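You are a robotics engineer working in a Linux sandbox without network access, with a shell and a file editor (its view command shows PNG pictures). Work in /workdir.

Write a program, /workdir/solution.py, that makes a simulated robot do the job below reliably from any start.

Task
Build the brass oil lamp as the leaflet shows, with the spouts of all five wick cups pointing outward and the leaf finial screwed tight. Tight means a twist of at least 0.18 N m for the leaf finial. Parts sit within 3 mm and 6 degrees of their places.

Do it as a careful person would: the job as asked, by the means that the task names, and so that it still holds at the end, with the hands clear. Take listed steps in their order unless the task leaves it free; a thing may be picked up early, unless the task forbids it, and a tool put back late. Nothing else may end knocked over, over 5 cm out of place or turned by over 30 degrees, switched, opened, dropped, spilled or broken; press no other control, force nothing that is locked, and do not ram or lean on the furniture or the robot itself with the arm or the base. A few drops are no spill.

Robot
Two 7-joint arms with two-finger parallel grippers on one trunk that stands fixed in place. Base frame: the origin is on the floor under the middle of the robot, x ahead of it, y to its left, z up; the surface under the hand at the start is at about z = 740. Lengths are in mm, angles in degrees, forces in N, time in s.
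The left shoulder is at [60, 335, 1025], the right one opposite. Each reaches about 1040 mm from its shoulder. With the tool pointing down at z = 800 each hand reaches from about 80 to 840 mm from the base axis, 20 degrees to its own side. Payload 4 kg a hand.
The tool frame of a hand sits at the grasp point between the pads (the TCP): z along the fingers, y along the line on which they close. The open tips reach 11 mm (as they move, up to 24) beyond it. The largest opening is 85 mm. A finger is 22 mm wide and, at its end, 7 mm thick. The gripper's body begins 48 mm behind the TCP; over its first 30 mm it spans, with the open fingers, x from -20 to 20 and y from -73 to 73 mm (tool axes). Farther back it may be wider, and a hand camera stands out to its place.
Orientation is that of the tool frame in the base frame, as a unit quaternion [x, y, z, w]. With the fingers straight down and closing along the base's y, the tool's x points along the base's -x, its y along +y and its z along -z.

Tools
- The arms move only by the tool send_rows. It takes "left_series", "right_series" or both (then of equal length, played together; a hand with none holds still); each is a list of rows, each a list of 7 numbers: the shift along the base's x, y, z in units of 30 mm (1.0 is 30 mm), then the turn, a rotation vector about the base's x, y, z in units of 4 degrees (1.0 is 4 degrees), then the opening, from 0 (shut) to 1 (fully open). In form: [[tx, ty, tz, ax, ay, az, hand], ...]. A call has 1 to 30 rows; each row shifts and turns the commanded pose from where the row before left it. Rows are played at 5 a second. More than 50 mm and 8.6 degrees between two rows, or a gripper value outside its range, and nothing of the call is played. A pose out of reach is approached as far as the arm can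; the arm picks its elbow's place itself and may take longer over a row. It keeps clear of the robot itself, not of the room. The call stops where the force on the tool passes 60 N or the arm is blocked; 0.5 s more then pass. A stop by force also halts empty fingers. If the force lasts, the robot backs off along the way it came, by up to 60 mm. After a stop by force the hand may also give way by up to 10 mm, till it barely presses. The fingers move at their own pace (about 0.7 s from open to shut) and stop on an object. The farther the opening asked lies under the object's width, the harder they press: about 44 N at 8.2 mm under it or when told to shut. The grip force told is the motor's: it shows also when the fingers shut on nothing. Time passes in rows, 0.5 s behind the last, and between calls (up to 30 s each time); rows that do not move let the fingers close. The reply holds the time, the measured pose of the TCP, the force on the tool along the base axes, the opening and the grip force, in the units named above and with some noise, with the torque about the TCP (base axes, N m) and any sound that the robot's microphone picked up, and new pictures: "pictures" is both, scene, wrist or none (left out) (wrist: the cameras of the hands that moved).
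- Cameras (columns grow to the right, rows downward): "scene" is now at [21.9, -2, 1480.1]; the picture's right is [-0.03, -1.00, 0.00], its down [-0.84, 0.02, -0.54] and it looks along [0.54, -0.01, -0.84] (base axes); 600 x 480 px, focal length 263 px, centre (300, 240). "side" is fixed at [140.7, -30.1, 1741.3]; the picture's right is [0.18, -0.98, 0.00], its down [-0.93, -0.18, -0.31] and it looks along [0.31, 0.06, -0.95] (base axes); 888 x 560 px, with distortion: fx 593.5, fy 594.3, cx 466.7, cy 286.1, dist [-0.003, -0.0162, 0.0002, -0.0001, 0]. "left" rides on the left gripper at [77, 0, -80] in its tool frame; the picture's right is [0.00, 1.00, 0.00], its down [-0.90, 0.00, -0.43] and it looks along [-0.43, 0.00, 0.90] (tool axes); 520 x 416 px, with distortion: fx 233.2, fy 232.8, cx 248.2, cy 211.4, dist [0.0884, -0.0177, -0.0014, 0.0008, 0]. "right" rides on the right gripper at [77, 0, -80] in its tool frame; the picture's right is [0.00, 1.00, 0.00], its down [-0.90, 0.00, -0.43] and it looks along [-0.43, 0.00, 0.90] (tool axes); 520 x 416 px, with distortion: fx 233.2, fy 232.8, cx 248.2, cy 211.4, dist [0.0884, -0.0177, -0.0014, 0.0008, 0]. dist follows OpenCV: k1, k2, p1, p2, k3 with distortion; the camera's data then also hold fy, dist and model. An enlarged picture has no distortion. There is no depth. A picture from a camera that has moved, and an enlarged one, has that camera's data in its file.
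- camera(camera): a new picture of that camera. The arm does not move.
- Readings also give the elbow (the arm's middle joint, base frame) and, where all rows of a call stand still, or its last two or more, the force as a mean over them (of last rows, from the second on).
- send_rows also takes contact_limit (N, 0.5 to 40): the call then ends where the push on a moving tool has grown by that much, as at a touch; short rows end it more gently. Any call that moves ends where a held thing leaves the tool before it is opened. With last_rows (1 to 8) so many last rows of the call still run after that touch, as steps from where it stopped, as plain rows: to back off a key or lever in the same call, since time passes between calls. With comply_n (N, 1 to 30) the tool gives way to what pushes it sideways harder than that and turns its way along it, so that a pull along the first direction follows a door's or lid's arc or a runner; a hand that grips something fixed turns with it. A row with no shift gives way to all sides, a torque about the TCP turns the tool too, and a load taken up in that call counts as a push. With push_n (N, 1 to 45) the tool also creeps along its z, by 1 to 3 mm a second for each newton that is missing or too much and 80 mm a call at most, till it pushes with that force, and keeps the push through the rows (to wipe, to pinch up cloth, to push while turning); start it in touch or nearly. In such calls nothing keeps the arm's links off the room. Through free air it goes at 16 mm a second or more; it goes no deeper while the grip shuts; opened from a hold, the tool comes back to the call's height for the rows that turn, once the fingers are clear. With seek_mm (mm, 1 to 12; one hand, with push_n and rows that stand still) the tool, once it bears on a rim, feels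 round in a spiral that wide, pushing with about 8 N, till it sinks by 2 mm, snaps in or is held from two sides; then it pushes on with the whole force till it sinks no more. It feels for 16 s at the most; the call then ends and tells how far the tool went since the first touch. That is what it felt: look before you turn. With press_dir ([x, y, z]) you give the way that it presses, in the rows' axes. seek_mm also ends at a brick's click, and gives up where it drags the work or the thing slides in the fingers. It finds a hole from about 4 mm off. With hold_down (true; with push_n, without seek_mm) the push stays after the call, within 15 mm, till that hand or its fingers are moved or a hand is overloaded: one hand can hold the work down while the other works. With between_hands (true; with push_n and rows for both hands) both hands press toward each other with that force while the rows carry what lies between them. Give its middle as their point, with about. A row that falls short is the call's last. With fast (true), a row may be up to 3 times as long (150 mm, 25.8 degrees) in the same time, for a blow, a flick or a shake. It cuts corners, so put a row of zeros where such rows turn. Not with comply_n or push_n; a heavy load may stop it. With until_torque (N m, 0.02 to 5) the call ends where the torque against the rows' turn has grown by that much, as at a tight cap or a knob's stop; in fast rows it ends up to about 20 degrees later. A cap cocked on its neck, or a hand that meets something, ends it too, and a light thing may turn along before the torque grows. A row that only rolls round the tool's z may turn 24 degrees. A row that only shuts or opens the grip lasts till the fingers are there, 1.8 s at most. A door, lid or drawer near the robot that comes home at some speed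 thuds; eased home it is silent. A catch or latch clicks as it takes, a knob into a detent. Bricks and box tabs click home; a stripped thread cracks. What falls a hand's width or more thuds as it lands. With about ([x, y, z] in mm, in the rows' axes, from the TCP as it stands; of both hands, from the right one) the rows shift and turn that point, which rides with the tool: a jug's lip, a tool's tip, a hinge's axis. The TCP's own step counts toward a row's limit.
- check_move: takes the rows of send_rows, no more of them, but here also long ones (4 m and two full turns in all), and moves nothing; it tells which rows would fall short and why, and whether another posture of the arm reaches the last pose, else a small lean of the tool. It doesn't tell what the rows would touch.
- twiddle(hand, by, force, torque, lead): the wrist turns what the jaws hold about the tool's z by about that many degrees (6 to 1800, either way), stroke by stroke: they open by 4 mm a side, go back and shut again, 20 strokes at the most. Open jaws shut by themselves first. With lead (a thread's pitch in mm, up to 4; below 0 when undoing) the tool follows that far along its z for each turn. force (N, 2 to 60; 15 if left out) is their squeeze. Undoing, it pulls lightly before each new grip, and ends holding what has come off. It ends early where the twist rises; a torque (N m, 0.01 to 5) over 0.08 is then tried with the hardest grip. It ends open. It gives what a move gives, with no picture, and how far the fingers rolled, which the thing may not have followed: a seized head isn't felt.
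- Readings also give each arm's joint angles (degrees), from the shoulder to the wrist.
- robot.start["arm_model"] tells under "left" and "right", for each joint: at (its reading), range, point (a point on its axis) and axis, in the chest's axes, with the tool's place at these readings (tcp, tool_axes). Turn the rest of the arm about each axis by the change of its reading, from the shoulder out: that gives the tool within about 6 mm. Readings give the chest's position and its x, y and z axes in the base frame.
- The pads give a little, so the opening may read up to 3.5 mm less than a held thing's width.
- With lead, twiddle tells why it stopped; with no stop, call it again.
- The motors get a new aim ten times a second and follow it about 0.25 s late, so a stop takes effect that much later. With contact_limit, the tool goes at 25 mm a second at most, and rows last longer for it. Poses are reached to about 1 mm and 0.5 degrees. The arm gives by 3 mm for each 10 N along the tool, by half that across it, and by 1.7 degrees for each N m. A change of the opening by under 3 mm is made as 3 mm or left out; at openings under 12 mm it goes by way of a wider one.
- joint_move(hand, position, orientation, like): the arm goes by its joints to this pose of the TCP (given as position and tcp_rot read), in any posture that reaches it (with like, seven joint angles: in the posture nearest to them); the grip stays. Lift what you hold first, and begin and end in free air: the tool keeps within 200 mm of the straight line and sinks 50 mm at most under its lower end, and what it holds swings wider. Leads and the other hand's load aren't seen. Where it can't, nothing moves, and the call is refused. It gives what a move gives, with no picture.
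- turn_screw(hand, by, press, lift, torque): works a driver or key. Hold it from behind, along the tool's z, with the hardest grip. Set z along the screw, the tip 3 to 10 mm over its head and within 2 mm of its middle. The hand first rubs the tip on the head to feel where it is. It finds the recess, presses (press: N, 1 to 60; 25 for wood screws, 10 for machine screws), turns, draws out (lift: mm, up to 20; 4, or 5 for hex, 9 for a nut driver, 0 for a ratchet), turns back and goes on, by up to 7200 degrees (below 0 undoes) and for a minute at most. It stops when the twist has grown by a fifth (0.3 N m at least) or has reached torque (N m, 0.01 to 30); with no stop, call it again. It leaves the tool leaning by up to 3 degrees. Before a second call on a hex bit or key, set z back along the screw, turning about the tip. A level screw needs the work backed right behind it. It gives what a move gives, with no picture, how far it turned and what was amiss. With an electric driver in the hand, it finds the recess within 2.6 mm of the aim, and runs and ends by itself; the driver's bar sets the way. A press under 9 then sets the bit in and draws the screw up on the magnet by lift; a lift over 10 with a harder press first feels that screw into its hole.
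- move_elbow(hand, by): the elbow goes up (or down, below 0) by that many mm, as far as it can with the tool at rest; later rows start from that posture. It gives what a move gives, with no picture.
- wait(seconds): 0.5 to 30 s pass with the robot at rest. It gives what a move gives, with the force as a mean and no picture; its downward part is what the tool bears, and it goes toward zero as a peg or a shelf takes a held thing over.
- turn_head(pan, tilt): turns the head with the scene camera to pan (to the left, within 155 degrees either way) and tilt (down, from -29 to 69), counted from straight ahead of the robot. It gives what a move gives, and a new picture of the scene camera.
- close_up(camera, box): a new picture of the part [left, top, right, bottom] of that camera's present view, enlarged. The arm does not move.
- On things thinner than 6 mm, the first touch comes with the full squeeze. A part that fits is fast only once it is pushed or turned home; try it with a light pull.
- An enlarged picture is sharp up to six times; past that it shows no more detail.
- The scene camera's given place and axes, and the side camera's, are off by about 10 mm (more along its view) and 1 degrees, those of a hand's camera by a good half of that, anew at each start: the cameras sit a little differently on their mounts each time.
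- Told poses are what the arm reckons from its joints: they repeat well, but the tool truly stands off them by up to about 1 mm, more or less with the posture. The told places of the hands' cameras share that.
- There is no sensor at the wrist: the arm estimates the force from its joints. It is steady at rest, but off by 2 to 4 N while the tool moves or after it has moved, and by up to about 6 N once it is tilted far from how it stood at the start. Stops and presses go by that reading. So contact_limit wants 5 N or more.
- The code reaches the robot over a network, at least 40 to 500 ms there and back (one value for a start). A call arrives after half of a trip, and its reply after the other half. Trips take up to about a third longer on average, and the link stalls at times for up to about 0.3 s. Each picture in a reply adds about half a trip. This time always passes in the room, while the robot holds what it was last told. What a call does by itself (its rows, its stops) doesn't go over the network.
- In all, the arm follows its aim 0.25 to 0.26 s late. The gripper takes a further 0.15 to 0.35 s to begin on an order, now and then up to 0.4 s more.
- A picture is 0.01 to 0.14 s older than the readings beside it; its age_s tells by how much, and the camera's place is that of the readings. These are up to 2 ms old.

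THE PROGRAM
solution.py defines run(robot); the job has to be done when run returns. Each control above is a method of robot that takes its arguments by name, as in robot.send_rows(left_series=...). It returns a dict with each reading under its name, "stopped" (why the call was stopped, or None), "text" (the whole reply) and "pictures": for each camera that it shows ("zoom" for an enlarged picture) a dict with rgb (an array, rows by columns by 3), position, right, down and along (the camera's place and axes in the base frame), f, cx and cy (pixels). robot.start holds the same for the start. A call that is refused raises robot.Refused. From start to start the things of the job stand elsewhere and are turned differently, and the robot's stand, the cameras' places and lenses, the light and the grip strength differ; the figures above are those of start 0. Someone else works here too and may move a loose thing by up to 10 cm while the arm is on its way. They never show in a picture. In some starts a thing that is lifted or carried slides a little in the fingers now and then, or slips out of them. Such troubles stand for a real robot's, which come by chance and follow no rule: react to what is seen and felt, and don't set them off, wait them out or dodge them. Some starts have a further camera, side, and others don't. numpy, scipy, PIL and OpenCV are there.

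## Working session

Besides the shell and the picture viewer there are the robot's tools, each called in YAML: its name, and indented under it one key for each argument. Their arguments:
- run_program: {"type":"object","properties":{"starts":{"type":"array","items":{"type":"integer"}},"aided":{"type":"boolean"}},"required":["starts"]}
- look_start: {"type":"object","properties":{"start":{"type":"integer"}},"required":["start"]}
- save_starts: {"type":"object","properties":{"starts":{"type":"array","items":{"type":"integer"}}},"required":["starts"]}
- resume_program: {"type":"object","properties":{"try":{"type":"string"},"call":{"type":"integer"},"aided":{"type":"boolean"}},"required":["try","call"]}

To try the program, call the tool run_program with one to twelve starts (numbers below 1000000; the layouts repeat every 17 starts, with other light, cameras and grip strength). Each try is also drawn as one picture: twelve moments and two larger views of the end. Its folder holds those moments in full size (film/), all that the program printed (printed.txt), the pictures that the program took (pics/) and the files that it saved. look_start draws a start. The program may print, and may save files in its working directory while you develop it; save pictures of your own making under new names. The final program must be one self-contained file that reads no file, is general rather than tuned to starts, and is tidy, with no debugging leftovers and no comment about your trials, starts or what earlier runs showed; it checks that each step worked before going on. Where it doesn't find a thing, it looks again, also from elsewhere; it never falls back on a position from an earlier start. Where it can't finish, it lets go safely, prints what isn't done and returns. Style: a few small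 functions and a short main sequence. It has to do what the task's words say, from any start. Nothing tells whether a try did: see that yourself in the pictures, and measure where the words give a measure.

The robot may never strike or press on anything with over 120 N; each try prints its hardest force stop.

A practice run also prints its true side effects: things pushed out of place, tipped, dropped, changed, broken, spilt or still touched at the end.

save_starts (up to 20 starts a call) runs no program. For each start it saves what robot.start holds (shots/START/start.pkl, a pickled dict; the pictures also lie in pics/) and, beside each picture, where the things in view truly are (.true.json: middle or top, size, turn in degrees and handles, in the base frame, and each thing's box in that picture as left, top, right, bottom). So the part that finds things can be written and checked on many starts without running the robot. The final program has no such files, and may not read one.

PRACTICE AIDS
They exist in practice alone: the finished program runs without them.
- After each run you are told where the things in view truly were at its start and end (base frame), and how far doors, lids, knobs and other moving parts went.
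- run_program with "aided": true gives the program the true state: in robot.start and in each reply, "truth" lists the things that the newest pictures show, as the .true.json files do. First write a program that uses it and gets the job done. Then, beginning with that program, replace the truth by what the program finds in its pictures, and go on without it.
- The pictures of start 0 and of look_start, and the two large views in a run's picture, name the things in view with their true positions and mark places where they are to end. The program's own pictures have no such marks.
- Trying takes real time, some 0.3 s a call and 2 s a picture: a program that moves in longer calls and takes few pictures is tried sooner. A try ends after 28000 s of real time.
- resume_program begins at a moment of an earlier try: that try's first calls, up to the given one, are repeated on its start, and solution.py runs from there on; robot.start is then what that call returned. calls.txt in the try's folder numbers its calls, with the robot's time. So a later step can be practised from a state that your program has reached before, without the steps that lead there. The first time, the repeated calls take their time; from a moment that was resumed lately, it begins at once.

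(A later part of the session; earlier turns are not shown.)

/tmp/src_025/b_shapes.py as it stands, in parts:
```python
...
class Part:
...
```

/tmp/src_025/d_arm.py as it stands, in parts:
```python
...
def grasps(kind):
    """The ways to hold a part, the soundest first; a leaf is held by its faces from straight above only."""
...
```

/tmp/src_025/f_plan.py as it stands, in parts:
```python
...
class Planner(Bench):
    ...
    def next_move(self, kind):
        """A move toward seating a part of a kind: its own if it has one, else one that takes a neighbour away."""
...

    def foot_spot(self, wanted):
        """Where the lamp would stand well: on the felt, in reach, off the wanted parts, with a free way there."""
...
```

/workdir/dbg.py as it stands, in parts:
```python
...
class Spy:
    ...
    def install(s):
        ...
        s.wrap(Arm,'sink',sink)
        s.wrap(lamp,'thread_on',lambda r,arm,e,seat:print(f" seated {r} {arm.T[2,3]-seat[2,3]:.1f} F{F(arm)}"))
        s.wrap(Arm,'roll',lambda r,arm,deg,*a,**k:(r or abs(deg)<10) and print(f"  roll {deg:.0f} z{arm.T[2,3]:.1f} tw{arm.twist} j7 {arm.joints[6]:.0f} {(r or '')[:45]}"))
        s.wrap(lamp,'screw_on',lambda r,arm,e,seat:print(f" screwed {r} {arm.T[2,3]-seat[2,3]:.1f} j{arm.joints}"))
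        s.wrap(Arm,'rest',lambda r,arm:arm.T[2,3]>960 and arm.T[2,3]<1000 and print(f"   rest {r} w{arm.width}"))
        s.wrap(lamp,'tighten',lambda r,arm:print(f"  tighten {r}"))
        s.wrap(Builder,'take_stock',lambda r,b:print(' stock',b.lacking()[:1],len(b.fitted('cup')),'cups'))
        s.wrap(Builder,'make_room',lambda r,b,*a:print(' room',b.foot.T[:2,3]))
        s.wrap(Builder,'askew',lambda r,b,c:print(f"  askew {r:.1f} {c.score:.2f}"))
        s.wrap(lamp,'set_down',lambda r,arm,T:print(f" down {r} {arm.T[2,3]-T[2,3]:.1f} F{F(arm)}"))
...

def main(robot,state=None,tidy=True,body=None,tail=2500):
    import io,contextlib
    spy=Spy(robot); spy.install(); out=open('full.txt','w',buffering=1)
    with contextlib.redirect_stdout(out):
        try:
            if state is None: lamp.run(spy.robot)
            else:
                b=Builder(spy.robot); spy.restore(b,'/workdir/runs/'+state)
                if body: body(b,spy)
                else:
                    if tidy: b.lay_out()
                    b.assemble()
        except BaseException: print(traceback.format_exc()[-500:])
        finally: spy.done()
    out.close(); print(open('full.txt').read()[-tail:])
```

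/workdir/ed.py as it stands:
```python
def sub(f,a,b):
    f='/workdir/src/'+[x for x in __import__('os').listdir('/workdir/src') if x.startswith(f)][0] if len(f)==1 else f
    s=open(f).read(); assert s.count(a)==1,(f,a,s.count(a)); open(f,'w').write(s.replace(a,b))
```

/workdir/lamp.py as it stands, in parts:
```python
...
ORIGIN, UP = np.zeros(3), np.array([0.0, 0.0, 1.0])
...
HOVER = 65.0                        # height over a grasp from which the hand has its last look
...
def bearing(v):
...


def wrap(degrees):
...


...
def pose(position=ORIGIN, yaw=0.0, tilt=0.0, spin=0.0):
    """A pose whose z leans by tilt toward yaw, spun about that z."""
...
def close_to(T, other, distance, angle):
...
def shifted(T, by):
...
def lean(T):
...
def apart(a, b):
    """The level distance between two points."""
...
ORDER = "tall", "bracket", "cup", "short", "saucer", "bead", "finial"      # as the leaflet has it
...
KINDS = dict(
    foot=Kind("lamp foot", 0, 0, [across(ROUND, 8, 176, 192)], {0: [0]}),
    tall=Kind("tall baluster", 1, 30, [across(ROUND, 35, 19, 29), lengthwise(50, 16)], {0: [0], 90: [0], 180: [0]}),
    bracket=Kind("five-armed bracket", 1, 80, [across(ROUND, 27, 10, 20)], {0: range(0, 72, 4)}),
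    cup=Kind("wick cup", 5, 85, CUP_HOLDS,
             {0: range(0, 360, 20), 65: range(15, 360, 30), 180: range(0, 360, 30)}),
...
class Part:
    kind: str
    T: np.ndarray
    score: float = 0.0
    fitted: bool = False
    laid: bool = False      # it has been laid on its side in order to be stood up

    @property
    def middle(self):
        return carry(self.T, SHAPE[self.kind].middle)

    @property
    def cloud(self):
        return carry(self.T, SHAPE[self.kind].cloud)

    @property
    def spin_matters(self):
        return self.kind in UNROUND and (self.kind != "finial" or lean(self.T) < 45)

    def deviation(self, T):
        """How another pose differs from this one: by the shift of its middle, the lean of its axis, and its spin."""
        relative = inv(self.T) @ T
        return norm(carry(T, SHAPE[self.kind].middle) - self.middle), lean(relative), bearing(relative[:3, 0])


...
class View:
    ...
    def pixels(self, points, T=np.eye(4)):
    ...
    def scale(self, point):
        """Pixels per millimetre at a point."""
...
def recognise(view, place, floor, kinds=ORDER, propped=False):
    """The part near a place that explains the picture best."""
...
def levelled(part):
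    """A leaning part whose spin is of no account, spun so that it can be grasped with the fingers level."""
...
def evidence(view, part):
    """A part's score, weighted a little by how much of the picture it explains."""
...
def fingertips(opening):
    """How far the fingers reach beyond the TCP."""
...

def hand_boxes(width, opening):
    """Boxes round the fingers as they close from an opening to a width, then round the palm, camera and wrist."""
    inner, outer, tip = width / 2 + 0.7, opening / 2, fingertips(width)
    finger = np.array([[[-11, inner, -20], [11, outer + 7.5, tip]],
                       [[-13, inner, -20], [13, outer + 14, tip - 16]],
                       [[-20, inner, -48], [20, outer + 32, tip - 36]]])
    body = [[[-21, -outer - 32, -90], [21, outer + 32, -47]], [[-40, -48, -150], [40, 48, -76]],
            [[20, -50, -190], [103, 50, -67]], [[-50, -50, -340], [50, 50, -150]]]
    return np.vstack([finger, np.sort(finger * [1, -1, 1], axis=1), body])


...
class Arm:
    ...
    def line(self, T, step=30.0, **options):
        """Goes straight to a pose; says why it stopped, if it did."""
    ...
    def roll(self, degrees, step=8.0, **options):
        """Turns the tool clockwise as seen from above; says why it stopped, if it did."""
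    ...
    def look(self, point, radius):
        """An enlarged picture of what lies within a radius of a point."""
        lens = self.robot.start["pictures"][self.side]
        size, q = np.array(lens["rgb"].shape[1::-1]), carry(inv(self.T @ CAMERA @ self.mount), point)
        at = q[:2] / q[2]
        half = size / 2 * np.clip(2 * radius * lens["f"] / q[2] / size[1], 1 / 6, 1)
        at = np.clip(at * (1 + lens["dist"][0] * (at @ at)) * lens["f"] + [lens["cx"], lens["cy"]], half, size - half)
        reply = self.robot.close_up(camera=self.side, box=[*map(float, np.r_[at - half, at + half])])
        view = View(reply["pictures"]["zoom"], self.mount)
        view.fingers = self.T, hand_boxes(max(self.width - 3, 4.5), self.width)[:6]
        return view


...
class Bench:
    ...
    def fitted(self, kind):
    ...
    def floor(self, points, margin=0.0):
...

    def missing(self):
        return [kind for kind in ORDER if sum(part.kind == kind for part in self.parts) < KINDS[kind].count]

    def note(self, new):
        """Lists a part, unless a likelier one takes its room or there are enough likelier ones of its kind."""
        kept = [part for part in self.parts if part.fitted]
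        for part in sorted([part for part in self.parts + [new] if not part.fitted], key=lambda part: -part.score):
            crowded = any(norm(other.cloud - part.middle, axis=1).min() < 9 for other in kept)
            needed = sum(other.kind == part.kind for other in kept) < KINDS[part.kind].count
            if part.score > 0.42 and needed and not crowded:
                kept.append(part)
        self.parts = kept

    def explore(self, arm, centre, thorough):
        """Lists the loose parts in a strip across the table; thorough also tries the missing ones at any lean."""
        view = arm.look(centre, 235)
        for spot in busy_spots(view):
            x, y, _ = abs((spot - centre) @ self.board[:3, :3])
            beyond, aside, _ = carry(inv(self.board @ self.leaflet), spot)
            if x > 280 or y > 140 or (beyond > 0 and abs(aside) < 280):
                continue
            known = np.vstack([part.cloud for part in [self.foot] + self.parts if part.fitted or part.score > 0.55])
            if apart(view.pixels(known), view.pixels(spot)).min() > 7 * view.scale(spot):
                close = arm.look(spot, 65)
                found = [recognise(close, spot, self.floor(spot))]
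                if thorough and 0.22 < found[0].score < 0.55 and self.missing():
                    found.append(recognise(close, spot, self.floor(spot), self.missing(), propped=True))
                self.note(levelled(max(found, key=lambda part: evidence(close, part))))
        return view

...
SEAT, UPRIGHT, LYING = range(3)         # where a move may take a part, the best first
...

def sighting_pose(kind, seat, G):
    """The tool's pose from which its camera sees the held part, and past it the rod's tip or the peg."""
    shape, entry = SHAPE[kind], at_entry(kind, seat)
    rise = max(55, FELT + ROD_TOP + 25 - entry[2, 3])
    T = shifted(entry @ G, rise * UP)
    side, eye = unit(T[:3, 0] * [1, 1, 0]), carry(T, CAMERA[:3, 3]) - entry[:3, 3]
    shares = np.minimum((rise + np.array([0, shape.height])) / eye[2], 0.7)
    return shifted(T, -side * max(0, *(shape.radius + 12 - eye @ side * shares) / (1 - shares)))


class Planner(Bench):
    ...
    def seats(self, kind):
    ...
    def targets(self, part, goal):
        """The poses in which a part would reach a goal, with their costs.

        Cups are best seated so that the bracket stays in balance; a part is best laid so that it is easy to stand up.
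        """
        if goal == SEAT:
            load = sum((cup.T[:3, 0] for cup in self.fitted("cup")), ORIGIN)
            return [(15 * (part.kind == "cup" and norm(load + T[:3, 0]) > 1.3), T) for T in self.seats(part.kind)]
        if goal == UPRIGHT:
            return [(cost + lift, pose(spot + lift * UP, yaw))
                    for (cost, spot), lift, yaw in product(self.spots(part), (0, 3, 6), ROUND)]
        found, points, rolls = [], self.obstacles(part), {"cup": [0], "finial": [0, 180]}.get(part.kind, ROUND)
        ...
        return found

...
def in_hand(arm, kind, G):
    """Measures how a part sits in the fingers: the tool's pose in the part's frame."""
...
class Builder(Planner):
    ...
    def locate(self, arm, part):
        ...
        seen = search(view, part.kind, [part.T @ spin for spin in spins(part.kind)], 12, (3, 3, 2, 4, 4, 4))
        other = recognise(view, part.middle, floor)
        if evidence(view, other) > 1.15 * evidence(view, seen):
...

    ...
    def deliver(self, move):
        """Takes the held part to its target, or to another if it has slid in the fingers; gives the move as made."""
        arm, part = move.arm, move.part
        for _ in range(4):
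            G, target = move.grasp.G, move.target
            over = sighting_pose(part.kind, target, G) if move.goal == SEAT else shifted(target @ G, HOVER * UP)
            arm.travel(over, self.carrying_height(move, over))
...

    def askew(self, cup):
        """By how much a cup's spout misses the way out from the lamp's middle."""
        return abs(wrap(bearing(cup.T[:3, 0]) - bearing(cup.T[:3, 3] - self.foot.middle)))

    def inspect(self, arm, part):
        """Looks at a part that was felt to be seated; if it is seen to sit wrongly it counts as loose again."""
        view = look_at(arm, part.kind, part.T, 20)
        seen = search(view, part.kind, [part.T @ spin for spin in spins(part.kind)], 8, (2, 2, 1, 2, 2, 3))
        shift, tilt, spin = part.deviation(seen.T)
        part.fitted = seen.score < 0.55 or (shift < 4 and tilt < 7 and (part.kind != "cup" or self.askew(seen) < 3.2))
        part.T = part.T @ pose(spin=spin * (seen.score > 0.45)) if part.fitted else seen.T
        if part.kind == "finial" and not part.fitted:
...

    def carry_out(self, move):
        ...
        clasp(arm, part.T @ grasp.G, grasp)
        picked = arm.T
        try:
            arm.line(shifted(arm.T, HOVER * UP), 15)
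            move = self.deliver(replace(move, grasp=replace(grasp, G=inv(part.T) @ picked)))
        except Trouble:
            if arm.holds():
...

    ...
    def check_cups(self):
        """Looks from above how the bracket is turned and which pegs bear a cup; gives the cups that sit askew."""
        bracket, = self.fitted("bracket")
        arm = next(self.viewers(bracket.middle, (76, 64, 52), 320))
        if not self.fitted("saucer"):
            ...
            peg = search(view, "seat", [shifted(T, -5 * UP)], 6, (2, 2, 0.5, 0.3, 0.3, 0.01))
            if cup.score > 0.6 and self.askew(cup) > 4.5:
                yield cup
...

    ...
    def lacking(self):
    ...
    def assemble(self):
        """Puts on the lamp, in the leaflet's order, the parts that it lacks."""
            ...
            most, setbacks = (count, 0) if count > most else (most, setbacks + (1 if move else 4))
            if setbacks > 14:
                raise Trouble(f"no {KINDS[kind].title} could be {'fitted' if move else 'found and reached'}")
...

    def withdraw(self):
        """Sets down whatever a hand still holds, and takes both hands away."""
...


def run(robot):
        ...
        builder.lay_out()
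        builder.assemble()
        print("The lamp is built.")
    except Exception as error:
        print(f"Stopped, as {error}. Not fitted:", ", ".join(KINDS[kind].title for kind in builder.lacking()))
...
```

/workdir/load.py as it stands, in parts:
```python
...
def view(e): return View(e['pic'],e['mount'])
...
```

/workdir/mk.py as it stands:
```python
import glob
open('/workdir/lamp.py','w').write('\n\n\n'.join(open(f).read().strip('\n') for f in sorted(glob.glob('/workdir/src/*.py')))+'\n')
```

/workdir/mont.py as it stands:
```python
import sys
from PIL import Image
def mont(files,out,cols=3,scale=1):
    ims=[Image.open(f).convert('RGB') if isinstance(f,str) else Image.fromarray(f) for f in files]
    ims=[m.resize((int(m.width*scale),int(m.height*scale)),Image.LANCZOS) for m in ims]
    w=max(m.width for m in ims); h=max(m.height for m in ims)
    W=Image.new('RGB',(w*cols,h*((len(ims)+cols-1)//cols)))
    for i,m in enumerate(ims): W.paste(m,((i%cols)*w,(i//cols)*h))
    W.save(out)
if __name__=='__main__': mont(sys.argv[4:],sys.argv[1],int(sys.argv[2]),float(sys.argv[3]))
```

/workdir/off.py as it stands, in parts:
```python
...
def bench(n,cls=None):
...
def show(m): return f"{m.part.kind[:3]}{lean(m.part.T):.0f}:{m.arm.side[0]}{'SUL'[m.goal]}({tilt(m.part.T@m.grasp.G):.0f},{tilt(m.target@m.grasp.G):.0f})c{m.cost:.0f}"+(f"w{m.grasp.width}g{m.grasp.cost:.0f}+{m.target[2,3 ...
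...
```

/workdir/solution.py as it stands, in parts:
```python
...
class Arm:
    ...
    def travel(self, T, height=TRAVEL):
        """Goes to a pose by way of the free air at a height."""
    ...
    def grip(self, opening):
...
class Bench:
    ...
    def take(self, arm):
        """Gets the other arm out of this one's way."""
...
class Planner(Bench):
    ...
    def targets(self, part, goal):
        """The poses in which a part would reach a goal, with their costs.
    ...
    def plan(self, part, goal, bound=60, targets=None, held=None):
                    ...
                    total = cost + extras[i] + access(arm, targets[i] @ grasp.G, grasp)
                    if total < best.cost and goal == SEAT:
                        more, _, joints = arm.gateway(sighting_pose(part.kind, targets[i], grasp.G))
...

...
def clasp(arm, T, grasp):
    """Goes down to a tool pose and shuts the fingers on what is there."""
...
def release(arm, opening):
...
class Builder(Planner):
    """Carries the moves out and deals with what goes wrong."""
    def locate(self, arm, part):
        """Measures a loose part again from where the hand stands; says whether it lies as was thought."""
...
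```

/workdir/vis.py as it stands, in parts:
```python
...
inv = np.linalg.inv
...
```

```bash
cd /workdir; cat > e1.py <<'EOF'
from ed import sub
sub('d','''def hand_boxes(width, opening):
    """Boxes round the fingers as they close from an opening to a width, then round the palm, camera and wrist."""
    inner, outer, tip = width / 2 + 0.7, opening / 2, fingertips(width)
    finger = np.array([[[-11, inner, -20], [11, outer + 7.5, tip]],
                       [[-13, inner, -20], [13, outer + 14, tip - 16]],
                       [[-20, inner, -48], [20, outer + 32, tip - 36]]])
    body = [[[-21, -outer - 32, -90], [21, outer + 32, -47]], [[-40, -48, -150], [40, 48, -76]],
            [[20, -50, -190], [103, 50, -67]], [[-50, -50, -340], [50, 50, -150]]]
    return np.vstack([finger, np.sort(finger * [1, -1, 1], axis=1), body])
''','''def finger_boxes(width, opening):
    """Boxes round the fingers as they close from an opening to a width."""
    inner, outer, tip = width / 2 + 0.7, opening / 2, fingertips(width)
    finger = np.array([[[-11, inner, -20], [11, outer + 7.5, tip]],
                       [[-13, inner, -20], [13, outer + 14, tip - 16]],
                       [[-20, inner, -48], [20, outer + 32, tip - 36]],
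                       [[-18, inner, -50], [18, 0.64 * outer + 47, -32]]])
    return np.vstack([finger, np.sort(finger * [1, -1, 1], axis=1)])


def hand_boxes(width, opening):
    """Boxes round the fingers, the knuckles, the palm, the block on its back, the camera and the wrist."""
    knuckle = 63 + opening / 7
    body = [[[-21, -knuckle, -95], [21, knuckle, -48]], [[-40, -48, -150], [40, 48, -76]],
            [[-54, -17, -125], [0, 17, -85]], [[20, -50, -190], [103, 50, -67]], [[-50, -50, -340], [50, 50, -150]]]
    return np.vstack([finger_boxes(width, opening), body])
''')
sub('d',"hand_boxes(max(self.width - 3, 4.5), self.width)[:6]","finger_boxes(max(self.width - 3, 4.5), self.width)")
sub('e','''    def missing(self):
        return [kind for kind in ORDER if sum(part.kind == kind for part in self.parts) < KINDS[kind].count]
''','''    def missing(self):
        sure = [part.kind for part in self.parts if part.sure]
        return [kind for kind in ORDER if sure.count(kind) < KINDS[kind].count]
''')
sub('b','''    @property
    def spin_matters(self):''','''    @property
    def sure(self):
        return self.fitted or self.score > 0.55

    @property
    def spin_matters(self):''')
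sub('e',"for other in kept)\n            needed","for other in kept if not other.fitted)\n            needed")
sub('e','''    def explore(self, arm, centre, thorough):
''','''    def identify(self, view, place, suspects=()):
        """The part near a place; where that is in doubt, its kind and some suspects are also tried at any lean."""
        first = recognise(view, place, self.floor(place))
        kinds = [kind for kind in ORDER if kind in suspects or (kind == first.kind and first.score > 0.33)]
        if not (kinds and 0.22 < first.score < 0.58):
            return first
        place = (place + first.middle) / 2
        floors = {float(self.floor(place, margin)) for margin in (-25, 25)}
        found = [first] + [recognise(view, place, floor, kinds, propped=True) for floor in floors]
        return max(found, key=lambda part: evidence(view, part))

    def explore(self, arm, centre, thorough):
''')
sub('e','''            known = np.vstack([part.cloud for part in [self.foot] + self.parts if part.fitted or part.score > 0.55])
            if apart(view.pixels(known), view.pixels(spot)).min() > 7 * view.scale(spot):
                close = arm.look(spot, 65)
                found = [recognise(close, spot, self.floor(spot))]
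                if thorough and 0.22 < found[0].score < 0.55 and self.missing():
                    found.append(recognise(close, spot, self.floor(spot), self.missing(), propped=True))
                self.note(levelled(max(found, key=lambda part: evidence(close, part))))
''','''            known = np.vstack([part.cloud for part in [self.foot] + self.parts if part.sure])
            if apart(view.pixels(known), view.pixels(spot)).min() > 7 * view.scale(spot):
                self.note(levelled(self.identify(arm.look(spot, 65), spot, self.missing() if thorough else ())))
''')
sub('g',"other = recognise(view, part.middle, floor)","other = self.identify(view, part.middle, [part.kind])")
sub('f','''            load = sum((cup.T[:3, 0] for cup in self.fitted("cup")), ORIGIN)
            return [(15 * (part.kind == "cup" and norm(load + T[:3, 0]) > 1.3), T) for T in self.seats(part.kind)]
''','''            load, seats = sum((cup.T[:3, 0] for cup in self.fitted("cup")), ORIGIN), self.seats(part.kind)
            return [(0, T) for T in seats if on_peg(part, T)] or [
                (15 * (part.kind == "cup" and norm(load + T[:3, 0]) > 1.3), T) for T in seats]
''')
sub('f','''def sighting_pose(kind, seat, G):''','''def on_peg(part, seat):
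    """Whether a part is a cup that is down on a seat's peg and only needs a small turn."""
    return part.kind == "cup" and close_to(part.T, seat, 10, 35) and abs(part.T - seat)[2, 3] < 3 and lean(part.T) < 8


def sighting_pose(kind, seat, G):''')
sub('g','''        arm, part = move.arm, move.part
        for _ in range(4):
''','''        arm, part = move.arm, move.part
        arm.line(shifted(arm.T, HOVER * UP), 15)
        for _ in range(4):
''')
sub('g','''    def askew(self, cup):
        """By how much a cup's spout misses the way out from the lamp's middle."""
        return abs(wrap(bearing(cup.T[:3, 0]) - bearing(cup.T[:3, 3] - self.foot.middle)))
''','''    def askew(self, cup):
        """By how much the spout of a cup in some pose misses the way out from the lamp's middle."""
        return wrap(bearing(cup[:3, 0]) - bearing(cup[:3, 3] - self.foot.middle))

    def turn_outward(self, move):
        """Turns the held cup on its peg until its spout points outward; gives the move as made."""
        arm = move.arm
        cup = arm.T @ inv(in_hand(arm, "cup", move.grasp.G))
        arm.roll(self.askew(cup), 2, about=(cup - arm.T)[:3, 3].tolist())
        return replace(move, target=pose([*cup[:2, 3], move.target[2, 3]], bearing(cup[:3, 0]) - self.askew(cup)))
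''')
sub('g','''        part.fitted = seen.score < 0.55 or (shift < 4 and tilt < 7 and (part.kind != "cup" or self.askew(seen) < 3.2))
''','''        outward = part.kind != "cup" or abs(self.askew(seen.T)) < 3.2
        part.fitted = seen.score < 0.55 or (shift < 4 and tilt < 7 and outward)
''')
sub('g',"if cup.score > 0.6 and self.askew(cup) > 4.5:","if cup.score > 0.6 and abs(self.askew(cup.T)) > 4.2:")
sub('g','''        picked = arm.T
        try:
            arm.line(shifted(arm.T, HOVER * UP), 15)
            move = self.deliver(replace(move, grasp=replace(grasp, G=inv(part.T) @ picked)))
''','''        picked, handle = arm.T, self.turn_outward if move.goal == SEAT and on_peg(part, move.target) else self.deliver
        try:
            move = handle(replace(move, grasp=replace(grasp, G=inv(part.T) @ picked)))
''')
sub('g',"(76, 64, 52), 320))","(88, 76, 64, 52), 320))")
sub('g',"if setbacks > 14:","if setbacks > 24:")
sub('g','''    def withdraw(self):''','''    def touch_up(self):
        """Looks over the cups of the built lamp, and puts right any that has been turned or lost since."""
        for _ in range(3):
            self.parts = [part for part in self.parts if part.fitted]
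            askew = list(self.check_cups())
            if not self.lacking():
                return
            self.parts += askew
            self.assemble()

    def withdraw(self):''')
sub('g','''        builder.assemble()
        print(''','''        builder.assemble()
        builder.touch_up()
        print(''')
sub('dbg.py','''lambda r,b,c:print(f"  askew {r:.1f} {c.score:.2f}"))''','''lambda r,b,c:print(f"  askew {r:.1f}"))
        s.wrap(Builder,'turn_outward',lambda r,b,m:print("  turned in place"))''')
EOF
python3 e1.py; python3 mk.py; awk 'length>120' lamp.py; time python3 off.py
```

```text
{'foot': 16776, 'tall': 21520, 'bracket': 5284, 'cup': 26420, 'short': 19944, 'saucer': 8832, 'bead': 20208, 'finial': 20492} 3.992765426635742
L0 foot [30. 60.] foo0:lU(-0,-0)c2 bea0:lU(-0,-0)c9 cup0:lU(-0,-0)c9 cup0:rU(-0,-0)c9 fin103:rL(1,-10)c9w26g0+13 fin102:rU(34,-68)c26w26g2+6 sho92:lL(-2,-2)c15w27g0+15 sho92:lU(-59,33)c15w27g1+0 | 15s
L1 foot [ 30. -20.] foo0:lU(-0,-0)c2 cup65:rU(1,-63)c26w42g6+0 cup65:rU(1,-63)c19w42g2+0 fin101:rL(-1,0)c17w26g1+15 fin102:lU(39,-63)c31w26g5+6 | bea35:lS(-11,-45)c22w27g3+166 13s
L2 foot [ 50. -10.] foo0:lU(-0,-0)c2 fin91:rU(23,-68)c25w26g1+6 bea180:lL(-45,45)c34w27g8+13 bea90:lU(33,-57)c20w27g0+6 sho92:lU(-47,45)c19w27g1+0 | 12s
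L3 foot [0. 0.] bea0:lU(-12,-12)c10 fin95:rL(15,22)c18w26g2+15 fin102:rU(34,-68)c25w26g2+6 | 11s
L4 foot [0. 0.] sho0:lU(-12,-12)c7 cup65:rU(-3,-68)c16w42g0+0 fin95:rL(-7,0)c22w26g4+15 fin102:rU(39,-63)c29w26g5+6 tal90:lL(12,12)c20w35g0+18 tal90:rU(33,-57)c20w35g0+0 | cup0:rU(-0,-0)c6 17s
L5 foot [0. 0.] cup65:rU(2,-63)c37w51g20+0 fin102:rU(-57,45)c31w26g8+6 | 11s
L6 foot [50.  0.] foo0:lU(-0,-0)c2 tal90:lL(-0,-0)c17w35g0+18 tal90:rU(33,-57)c18w35g0+0 fin91:rU(-46,45)c35w26g8+6 | 13s
L7 foot [0. 0.] tal90:rU(-57,33)c13w35g0+0 fin102:rL(12,2)c12w26g0+13 fin102:lU(34,-68)c25w26g2+6 | bea36:lS(8,-24)c25w27g7+166 11s
L8 foot [-120.   60.] foo0:lU(-12,-12)c5 cup0:lU(-0,-0)c11 cup65:lU(7,-57)c33w42g10+0 fin103:rU(-70,33)c33w26g5+6 | cup0:rS(45,45)c30 10s
L9 foot [ 70. -90.] foo0:lU(-0,-0)c3 bea0:lU(-0,-0)c4 sho92:lL(-10,-10)c12w27g0+15 sho92:lU(35,-57)c13w27g0+0 tal90:rU(33,-57)c16w35g0+0 fin102:rL(12,2)c18w26g0+13 fin102:rU(34,-68)c31w26g2+6 | cup0:rU(24,24)c5 17s
L10 foot [0. 0.] cup65:lU(18,-45)c30w51g13+0 cup65:rU(8,-57)c26w42g7+0 fin91:rU(23,-68)c26w26g1+6 sho92:lU(35,-57)c22w27g0+0 | cup0:rU(-0,-0)c4 12s
L11 foot [ 50. -70.] foo0:lU(-0,-0)c2 cup65:lL(-1,-2)c46w22g13+10 fin101:rU(33,-68)c23w26g2+6 cup65:rU(-19,45)c21w51g12+0 tal90:rU(33,-57)c15w35g0+0 cup65:rU(2,-63)c18w42g2+0 | cup0:lU(24,24)c8 19s
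L12 foot [0. 0.] sho0:lU(-0,-0)c5 fin103:lL(1,-10)c9w26g0+13 fin102:rU(34,-68)c31w26g2+6 | 12s
L13 foot [0. 0.] cup65:rU(-64,-0)c22w42g3+0 fin102:rL(-12,-12)c18w26g4+15 fin102:rU(34,-68)c22w26g2+6 cup65:rU(4,-57)c21w42g6+0 | bea0:lS(33,33)c18 11s
L14 foot [0. 0.] cup65:lU(19,-45)c35w51g13+0 fin91:rL(1,12)c17w26g0+15 fin102:rU(34,-68)c28w26g2+6 | 13s
L15 foot [0. 0.] sho92:rU(35,-57)c12w27g0+0 cup65:rU(41,-24)c33w51g13+0 fin103:rU(40,-63)c33w26g5+6 | cup0:rU(24,24)c9 14s
L16 foot [0. 0.] bea0:lU(-0,-0)c4 cup65:lU(2,-63)c16w42g1+0 sho92:lL(-2,-2)c8w27g0+15 sho92:rU(29,-63)c14w27g0+0 fin103:rL(13,2)c14w26g0+13 fin102:rU(34,-68)c31w26g2+6 | cup0:rU(-0,-0)c4 15s
real	2m0.280s
user	3m47.760s
sys	0m0.717s
```

```bash
cd /workdir; mkdir -p /tmp/old && cp /tmp/lamp_025.py /tmp/old/lamp.py && cp off.py load.py harness.py mont.py /tmp/old/ && ln -sfn /workdir/shots /tmp/old/shots && cd /tmp/old && python3 off.py 0 1 3 7 12 13; cd /workdir; grep -h -A5 "finial/.* .U(" runs/02[346]*/full.txt | grep "^#.*finial/[0-9][0-9]\|down\|loc.*finial.* t[0-9] \|loc.*finial.* t[0-9][0-9] " | awk '{printf "%s | ", $0} /loc/ && p {print ""} {p=/down/}' | cut -c1-260
```

```text
{'foot': 16920, 'tall': 21520, 'bracket': 5278, 'cup': 26420, 'short': 19944, 'saucer': 8832, 'bead': 20208, 'finial': 20492} 4.076632261276245
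L0 foot [30. 60.] foo0:lU(-0,-0)c2 bea0:lU(-0,-0)c9 cup0:lU(-0,-0)c9 cup0:rU(-0,-0)c9 fin103:rL(1,-10)c9w26g0+13 fin102:rU(34,-68)c26w26g2+6 sho92:lL(-2,-2)c16w27g0+15 sho92:lU(24,-68)c16w27g0+0 | 15s
L1 foot [ 30. -20.] foo0:lU(-0,-0)c2 cup65:rU(1,-63)c26w42g6+0 cup65:rU(-4,-68)c19w42g2+0 fin101:rL(-1,0)c17w26g1+15 fin102:lU(39,-63)c31w26g5+6 | bea35:lS(-11,-45)c22w27g3+166 13s
L3 foot [0. 0.] bea0:lU(-12,-12)c10 fin95:rL(15,22)c18w26g2+15 fin102:rU(34,-68)c24w26g2+6 | 11s
L7 foot [0. 0.] tal90:rU(-57,33)c13w35g0+0 fin102:rL(12,2)c12w26g0+13 fin102:lU(34,-68)c25w26g2+6 | bea36:lS(8,-24)c25w27g7+166 10s
L12 foot [0. 0.] sho0:lU(-0,-0)c5 fin103:lL(1,-10)c9w26g0+13 fin102:rU(34,-68)c28w26g2+6 | 11s
L13 foot [0. 0.] cup65:rU(7,-57)c20w42g2+0 fin102:rL(-12,-12)c18w26g4+15 fin102:rU(34,-68)c22w26g2+6 cup65:rU(4,-57)c20w42g6+0 | 10s
#74 t222 finial/100 rU(37,-63) c27 w26g2 |  loc[40] True finial 0.48 l92.8 err[1.5 1.3 1.9] t95 y175.0 |  down True -1.3 F[ 0.4  2.9 -0.9] |  loc[42] True finial 0.57 l0.0 err[ 0.3 -1.9  0.6] t0 y174.0 | 
#594 t1348 finial/101 rU(33,-68) c21 w26g5 |  down True -1.0 F[0.3 0.2 4.2] |  loc[195] False finial 0.48 l0.0 err[ 0.2 -0.7  0. ] t0 y-130.0 | 
#75 t224 finial/102 rU(-57,45) c32 w26g8 |  down True -1.7 F[-2.7 -0.5  1.1] |  loc[38] False finial 0.62 l0.0 err[-0.8  0.7  0.3] t0 y144.0 | 
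#144 t374 finial/101 lU(33,-68) c44 w26g2 |  down True -1.0 F[-3.3  1.1  2.7] |  loc[59] True finial 0.63 l1.4 err[0.1 2.5 4.4] t0 y22.0 | 
#117 t283 finial/102 lU(39,-63) c32 w26g2 |  down True 0.4 F[0.2 0.6 2.7] |  loc[48] True finial 0.48 l0.0 err[0.5 0.3 0.5] t0 y-81.0 | 
#119 t318 finial/103 rU(-58,45) c31 w26g8 |  down True -2.2 F[ 1.   0.6 -2.3] |  loc[54] False finial 0.59 l0.0 err[-0.4 -1.7 -0.4] t0 y66.0 | 
#191 t460 finial/101 rU(33,-68) c32 w26g2 |  down True -0.3 F[-0.7 -1.7  5.6] |  loc[57] True finial 0.62 l0.0 err[ 0.1 -1.   0.6] t0 y-128.0 | 
#72 t204 finial/103 rU(-70,33) c29 w26g8 |  down True -1.5 F[-0.4  1.2 -2. ] |  loc[44] True finial 0.56 l0.0 err[-0.6 -1.2  0.6] t0 y68.0 | 
#110 t290 finial/87 rU(-42,45) c34 w26g8 |  loc[46] True finial 0.72 l90.3 err[-0.4  0.9 -0. ] t91 y-176.0 |  down True -0.8 F[ 1.  -0.3  3.6] |  loc[48] False finial 0.55 l0.0 err[0.2 1.  0.3] t0 y-174.0 | 
#161 t378 finial/101 rU(33,-68) c23 w26g5 |  down True -1.6 F[ 0.9 -0.5 -0.8] |  loc[80] False finial 0.51 l0.0 err[-0.3 -1.1 -0.5] t0 y-113.0 | 
#99 t249 finial/99 rU(-66,33) c33 w26g8 |  down True -1.3 F[-0.8  0.9  1.3] |  loc[48] False finial 0.56 l0.0 err[-0.5 -0.2 -0.6] t0 y38.0 | 
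#179 t483 finial/99 rU(-66,33) c30 w26g8 |  down True -0.2 F[ 0.7 -0.7  1.1] |  loc[112] False finial 0.65 l2.5 err[-1.2  1.2  0.5] t0 y-11.0 | 
#139 t341 finial/101 rU(33,-68) c33 w26g2 |  down True 0.2 F[-2.3  0.3  3.3] |  loc[52] True finial 0.67 l1.5 err[ 0.7 -1.8  1.5] t0 y-170.0 | 
#158 t412 finial/102 lU(39,-63) c27 w26g2 |  down True 1.5 F[1.2 0.8 0.2] |  loc[49] True finial 0.58 l0.7 err[1.5 0.7 4.8] t0 y-54.0 | 
#205 t493 finial/102 lU(35,-68) c32 w26g8 |  down True -1.0 F[ 3.1  0.9 -3.6] |  loc[60] False finial 0.61 l0.0 err[ 0.   0.  -0.4] t0 y1.0 | 
#346 t683 finial/98 rU(30,-68) c21 w26g5 | #481 t957 finial/101 rU(33,-68) c19 w26g2 |  down True -0.8 F[2.2 0.1 2.1] |  loc[202] True finial 0.59 l0.0 err[0.2 0.2 0.2] t0 y-155.0 | 
#121 t296 finial/101 rU(44,-57) c32 w26g5 |  down True -0.6 F[1.5 1.5 0.3] |  loc[52] False finial 0.61 l0.0 err[ 1.2 -1.  -0.9] t0 y-156.0 | 
#123 t341 finial/103 rU(35,-68) c31 w26g5 |  down True -0.6 F[-0.3  0.9  0.2] |  loc[51] True finial 0.60 l1.6 err[ 2.7 -1.   2.7] t0 y159.0 | 
 loc[133] True finial 0.64 l0.0 err[1.3 2.3 0.3] t0 y159.0 |  down True 0.5 F[0.7 1.  3.1] |  loc[135] True finial 0.73 l0.0 err[ 1.  -1.4  0.8] t0 y0.0 | 
#210 t444 finial/101 lU(33,-68) c36 w26g8 |  down True -2.1 F[-0.9  1.4  1.6] |  loc[58] False finial 0.58 l0.0 err[ 0.7  1.3 -1.2] t0 y1.0 | 
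#101 t249 finial/90 rU(-45,45) c33 w26g8 |  loc[41] True finial 0.78 l90.2 err[0.4 0.5 0.9] t91 y-176.0 | #175 t426 finial/101 lU(-56,45) c38 w26g8 |  down True -1.3 F[-2.8  1.6  0.8] |  loc[82] False finial 0.62 l0.0 err[-0.8  0.5 -0. ] t0 y6.0 | 
#85 t207 finial/101 rU(33,-68) c25 w26g5 |  down True -0.8 F[ 0.3 -0.2 -0.4] |  loc[40] True finial 0.55 l1.6 err[ 1.3 -0.9  4.3] t0 y-128.0 | 
```

```bash
cd /workdir; for d in runs/02[346]*; do echo -n "${d:5:3}_${d:14}: "; grep "roll\|rest\|tighten\|screwed" $d/full.txt | awk '/roll/ && /stopped/ {printf "[stop %s] ",$4} /rest/ {if($3=="w44.0"||$3=="w44.1"||$3=="w43.9"||$3=="w44.2"||$3=="w43.8") printf "%.2f ",h-$2; else h=$2} /tighten/ {printf "%s ",substr($2,1,1)} /screwed/ {printf "z%s",$3}'; echo; done
```

```text
023_54: [stop tw0.07] 0 [stop tw-0.04] 0 [stop tw-0.38] 0 z0.0
023_55: [stop tw0.04] 0 [stop tw-0.13] 0 [stop tw-0.41] 0 [stop tw-0.31] 0 z-1.7
023_56: [stop tw0.11] - [stop tw0.13] 0 [stop tw-0.07] 0 z-0.4
023_57: [stop tw0.2] 0 [stop tw0.0] 0 z-0.2
023_58: [stop tw-0.02] 0 [stop tw0.08] 0 [stop tw0.12] 0 [stop tw-0.28] 0 z-0.6
023_59: 
023_60: [stop tw0.12] 0 [stop tw0.0] 0 [stop tw0.07] 0 [stop tw-0.09] 0 z-1.4
023_65: 
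024_59: 
024_61: [stop tw-0.29] 0 z0.3
024_62: [stop tw-0.06] 0 [stop tw-0.16] 0 z0.1
024_63: [stop tw-0.11] - [stop tw-0.37] 0 [stop tw0.13] 0 z-1.8
024_64: [stop tw-0.13] 0 z0.7
024_65: [stop tw0.05] 0 [stop tw-0.09] 0 z-1.2
024_66: [stop tw0.04] 0 [stop tw-0.17] 0 z0.9
024_67: [stop tw-0.3] 0 z0.2
026_71: 
026_75: [stop tw0.17] 0.00 F [stop tw-0.18] 0.30 T z-0.4
026_76: [stop tw0.09] 0.03 F [stop tw-0.29] 0.23 0.38 T z1.0
026_77: [stop tw-0.11] 0.43 T z-0.2
026_78: [stop tw-0.03] 0.41 T z0.6
026_79: [stop tw-0.29] 0.34 T z1.0
```

```bash
cd /workdir; for d in runs/023_start55 runs/023_start60 runs/024_start63 runs/024_start65 runs/026_start75 runs/026_start76; do echo "== $d"; grep -A40 "finial/[0-9]* .S" $d/full.txt | grep "roll\|rest\|tighten\|screwed\|twist" | cut -c1-100; done
```

```text
== runs/023_start55
  roll 180 z988.9 tw0.04 j7 -73 stopped in row 11 (left hand): the torque gre
  roll 8 z988.9 tw-0.18 j7 -66 
  tighten 0.00
  roll 180 z987.0 tw-0.13 j7 -73 stopped in row 12 (left hand): the torque gre
  roll 8 z987.0 tw-0.11 j7 -66 
  tighten 0.01
  roll 180 z981.8 tw-0.41 j7 -132 stopped in row 4 (left hand): the torque grew
  roll 8 z981.8 tw0.03 j7 -126 
  tighten 0.23
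  roll 160 z981.8 tw-0.31 j7 -119 stopped in row 3 (left hand): the torque grew
  roll 8 z981.8 tw0.36 j7 -114 
  tighten 0.34
 screwed True -1.7 j[  25.8   39.    -1.2   62.1    0.6   78.6 -112.9]
== runs/023_start60
  roll 180 z983.8 tw0.12 j7 -94 stopped in row 9 (left hand): the torque grew
  roll 8 z983.7 tw-0.18 j7 -87 
  tighten 0.00
  roll 110 z983.5 tw0.0 j7 -21 stopped in row 10 (left hand): the torque gre
  roll 8 z983.5 tw0.03 j7 -13 
  tighten 0.03
  roll 180 z981.1 tw0.07 j7 19 stopped in row 23 (left hand): the torque gre
  roll 8 z981.1 tw0.13 j7 26 
  tighten 0.18
  roll -7 z981.1 tw0.05 j7 20 
  roll 180 z980.2 tw-0.09 j7 -128 stopped in row 4 (left hand): the torque grew
  roll 8 z980.2 tw0.44 j7 -122 
  tighten 0.33
 screwed True -1.4 j[  33.5    9.8   -2.1  108.7    0.3   61.4 -121.3]
== runs/024_start63
  roll 180 z984.4 tw-0.11 j7 -79 stopped in row 11 (left hand): the torque gre
  roll 8 z984.4 tw-0.22 j7 -72 
  tighten -0.06
  roll 180 z981.2 tw-0.37 j7 -130 stopped in row 4 (left hand): the torque grew
  roll 8 z981.2 tw0.27 j7 -124 
  tighten 0.24
  roll 180 z978.4 tw0.13 j7 11 stopped in row 23 (left hand): the torque gre
  roll 8 z978.4 tw0.39 j7 17 
  tighten 0.37
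 screwed True -1.8 j[ 10.5  35.  -38.3  78.2  21.2  73.2  18.1]
== runs/024_start65
  roll 180 z982.6 tw0.05 j7 -22 stopped in row 19 (left hand): the torque gre
  roll 8 z982.6 tw0.06 j7 -14 
  tighten 0.02
  roll 180 z980.8 tw-0.09 j7 -120 stopped in row 4 (left hand): the torque grew
  roll 8 z980.8 tw0.54 j7 -114 
  tighten 0.46
 screwed True -1.2 j[  22.2   33.3   -1.    72.6    0.9   74.  -113.6]
== runs/026_start75
   rest 0.04 w4.8
  roll 180 z984.8 tw0.17 j7 -120 stopped in row 4 (left hand): the torque grew
  roll 8 z984.8 tw0.21 j7 -113 
   rest 0.18 w5.2
   rest 0.18 w44.0
  tighten False
  roll 180 z982.9 tw-0.18 j7 -129 stopped in row 3 (left hand): the torque grew
  roll 8 z982.9 tw0.29 j7 -122 
   rest 0.19 w5.2
   rest -0.11 w44.0
  tighten True
 screwed True -0.4 j[  24.6   31.3   -1.5   75.9    0.7   72.7 -121.9]
== runs/026_start76
   rest -0.11 w5.1
  roll 180 z987.5 tw0.09 j7 18 stopped in row 23 (left hand): the torque gre
  roll 8 z987.5 tw0.08 j7 25 
   rest 0.07 w5.1
   rest 0.04 w44.1
  tighten False
  roll -6 z987.5 tw0.01 j7 20 
  roll 180 z981.4 tw-0.29 j7 -133 stopped in row 3 (left hand): the torque grew
  roll 8 z981.4 tw0.31 j7 -127 
   rest 0.21 w5.1
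   rest -0.02 w44.1
   rest 0.28 w5.1
   rest -0.1 w44.1
  tighten True
 screwed True 1.0 j[  24.    40.9   -3.7   58.8    3.    80.3 -113.3]
```

```bash
cd /workdir; cat > off3.py <<'EOF'
"""plans for an askew cup on the finished lamp"""
from off import *
def sim3(n):
    np.random.seed(n); b=bench(n); b.foot.T=pose(b.foot_spot(())); b.parts=[]
    for k in ORDER:
        for i in range(KINDS[k].count):
            s=b.seats(k); b.parts.append(Part(k,s[np.random.randint(len(s))],1,True))
    out=[f'L{n}']
    for c in b.fitted('cup'):
        T=c.T; c.fitted=False; c.T=T@pose(spin=12); m=b.next_move('cup'); out.append(show(m)+f'w{m.grasp.width}'+'*'*on_peg(c,m.target) if m else 'NONE'); c.fitted=True; c.T=T
    return ' '.join(out)
if __name__=='__main__':
    import multiprocessing as mp
    grasps('cup')
    for o in mp.Pool(2).imap(sim3,range(17)): print(o,flush=True)
EOF
time python3 off3.py
```

```text
multiprocessing.pool.RemoteTraceback: 
"""
Traceback (most recent call last):
  File "/workdir/off3.py", line 10, in sim3
    T=c.T; c.fitted=False; c.T=T@pose(spin=12); m=b.next_move('cup'); out.append(show(m)+f'w{m.grasp.width}'+'*'*on_peg(c,m.target) if m else 'NONE'); c.fitted=True; c.T=T
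                                                                                                             ~~~^~~~~~~~~~~~~~~~~~~
TypeError: can't multiply sequence by non-int of type 'numpy.bool'
"""

The above exception was the direct cause of the following exception:

Traceback (most recent call last):
  File "/workdir/off3.py", line 15, in <module>
    for o in mp.Pool(2).imap(sim3,range(17)): print(o,flush=True)
             ~~~~~~~~~~~~~~~^^^^^^^^^^^^^^^^
TypeError: can't multiply sequence by non-int of type 'numpy.bool'

real	0m3.254s
user	0m3.961s
sys	0m0.182s
```

```bash
cd /workdir; sed -i "s/'\*'\*on_peg(c,m.target)/'*'*int(on_peg(c,m.target))/" off3.py; time python3 off3.py
```

```text
L0 cup0:lS(12,12)c9w42* cup0:lS(12,12)c9w42* cup0:lS(12,12)c9w42* cup0:lS(12,12)c9w42* cup0:rS(12,12)c9w42*
L1 cup0:lS(12,12)c9w42* cup0:rS(12,12)c9w42* cup0:lS(12,12)c9w42* cup0:rS(12,12)c9w42* cup0:lS(12,12)c9w42*
L2 cup0:lS(12,12)c11w42* cup0:lS(12,12)c9w42* cup0:lS(12,12)c9w42* cup0:lS(12,12)c9w42* cup0:rS(12,12)c9w42*
L3 cup0:lS(12,12)c13w42* cup0:lS(12,12)c9w42* cup0:lS(12,12)c9w42* cup0:lU(12,12)c53w42 cup0:rS(12,12)c9w42*
L4 cup0:lS(12,12)c9w42* cup0:lU(12,12)c42w42 cup0:rS(12,12)c9w42* cup0:lS(12,12)c9w42* cup0:lS(12,12)c9w42*
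L5 cup0:lU(12,12)c42w42 cup0:lS(12,12)c9w42* cup0:lS(12,12)c10w42* cup0:lS(12,12)c9w42* cup0:rS(12,12)c9w42*
L6 cup0:lS(12,12)c9w42* cup0:lS(12,12)c14w42* cup0:lS(12,12)c9w42* cup0:lS(12,12)c9w42* cup0:lS(12,12)c9w42*
L7 cup0:lS(12,12)c9w42* cup0:rS(12,12)c9w42* cup0:lS(12,12)c9w42* cup0:lU(12,12)c11w42 cup0:lS(12,12)c9w42*
L8 cup0:lU(12,12)c45w42 cup0:lS(12,12)c9w42* cup0:lS(12,12)c9w42* cup0:lS(12,12)c10w42* cup0:rS(12,12)c9w42*
L9 cup0:lS(12,12)c9w42* cup0:lS(12,12)c9w42* cup0:lS(12,12)c13w42* cup0:lS(12,12)c18w42* cup0:lS(12,12)c9w42*
L10 cup0:lS(12,12)c9w42* cup0:lS(12,12)c9w42* cup0:lS(12,12)c9w42* cup0:lS(-0,-0)c15w42* cup0:lS(12,12)c9w42*
L11 cup0:lS(12,12)c9w42* cup0:lS(12,12)c16w42* cup0:lS(12,12)c9w42* cup0:lS(12,12)c14w42* cup0:lS(12,12)c9w42*
L12 cup0:rS(12,12)c9w42* cup0:rS(12,12)c9w42* cup0:lS(12,12)c9w42* cup0:lS(12,12)c9w42* cup0:lS(12,12)c9w42*
L13 cup0:lS(12,12)c9w42* cup0:lS(12,12)c9w42* cup0:rU(12,12)c17w42 cup0:lS(12,12)c9w42* cup0:rS(12,12)c9w42*
L14 cup0:lS(12,12)c9w42* cup0:lS(12,12)c9w42* cup0:lS(12,12)c14w42* cup0:rS(12,12)c9w42* cup0:rS(24,24)c20w42*
L15 cup0:rS(12,12)c9w42* cup0:lS(12,12)c9w42* cup0:lS(12,12)c9w42* cup0:rU(12,12)c18w42 cup0:rS(12,12)c9w42*
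L16 cup0:lS(12,12)c9w42* cup0:lS(12,12)c16w42* cup0:lS(12,12)c9w42* cup0:lS(12,12)c10w42* cup0:lS(12,12)c9w42*
real	0m50.370s
user	1m35.543s
sys	0m0.710s
```

```bash
cd /workdir; cat > e2.py <<'EOF'
from ed import sub
sub('f',"if total < best.cost and goal == SEAT:","if total < best.cost and goal == SEAT and not on_peg(part, targets[i]):")
sub('dbg.py','''def main(robot,state=None,tidy=True,body=None,tail=2500):
    import io,contextlib
    spy=Spy(robot); spy.install();''','''def twist_first(spy):
    """test: turns one cup askew before the last check"""
    f=Builder.touch_up; spy.undo.append((Builder,'touch_up',f))
    def g(b):
        rng=np.random.default_rng(int(b.foot.T[0,3])); c=b.fitted('cup')[rng.integers(5)]; by=rng.choice([-20,-9,7,14]); T=c.T
        c.fitted=False; m=b.next_move('cup'); print('INJECT',by,T[:2,3])
        if m and m.goal==SEAT:
            arm=b.take(m.arm); arm.grip(m.grasp.opening); arm.travel(shifted(c.T@m.grasp.G,HOVER*UP))
            if b.locate(arm,c):
                clasp(arm,c.T@m.grasp.G,m.grasp); arm.roll(by,2,about=(c.T-arm.T)[:3,3].tolist()); release(arm,m.grasp.opening)
        c.fitted=True; c.T=T; f(b)
    Builder.touch_up=g
def main(robot,state=None,tidy=True,body=None,tail=2500,inject=False):
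    import io,contextlib
    spy=Spy(robot); spy.install(); inject and twist_first(spy);''')
EOF
python3 e2.py; python3 mk.py; python3 off3.py | grep -c "U(\|NONE"; printf 'import sys; sys.path.insert(0,"/workdir")\nfrom dbg import *\ndef run(robot): main(robot,tail=120,inject=True)\n' > solution.py
```

```text
7
```

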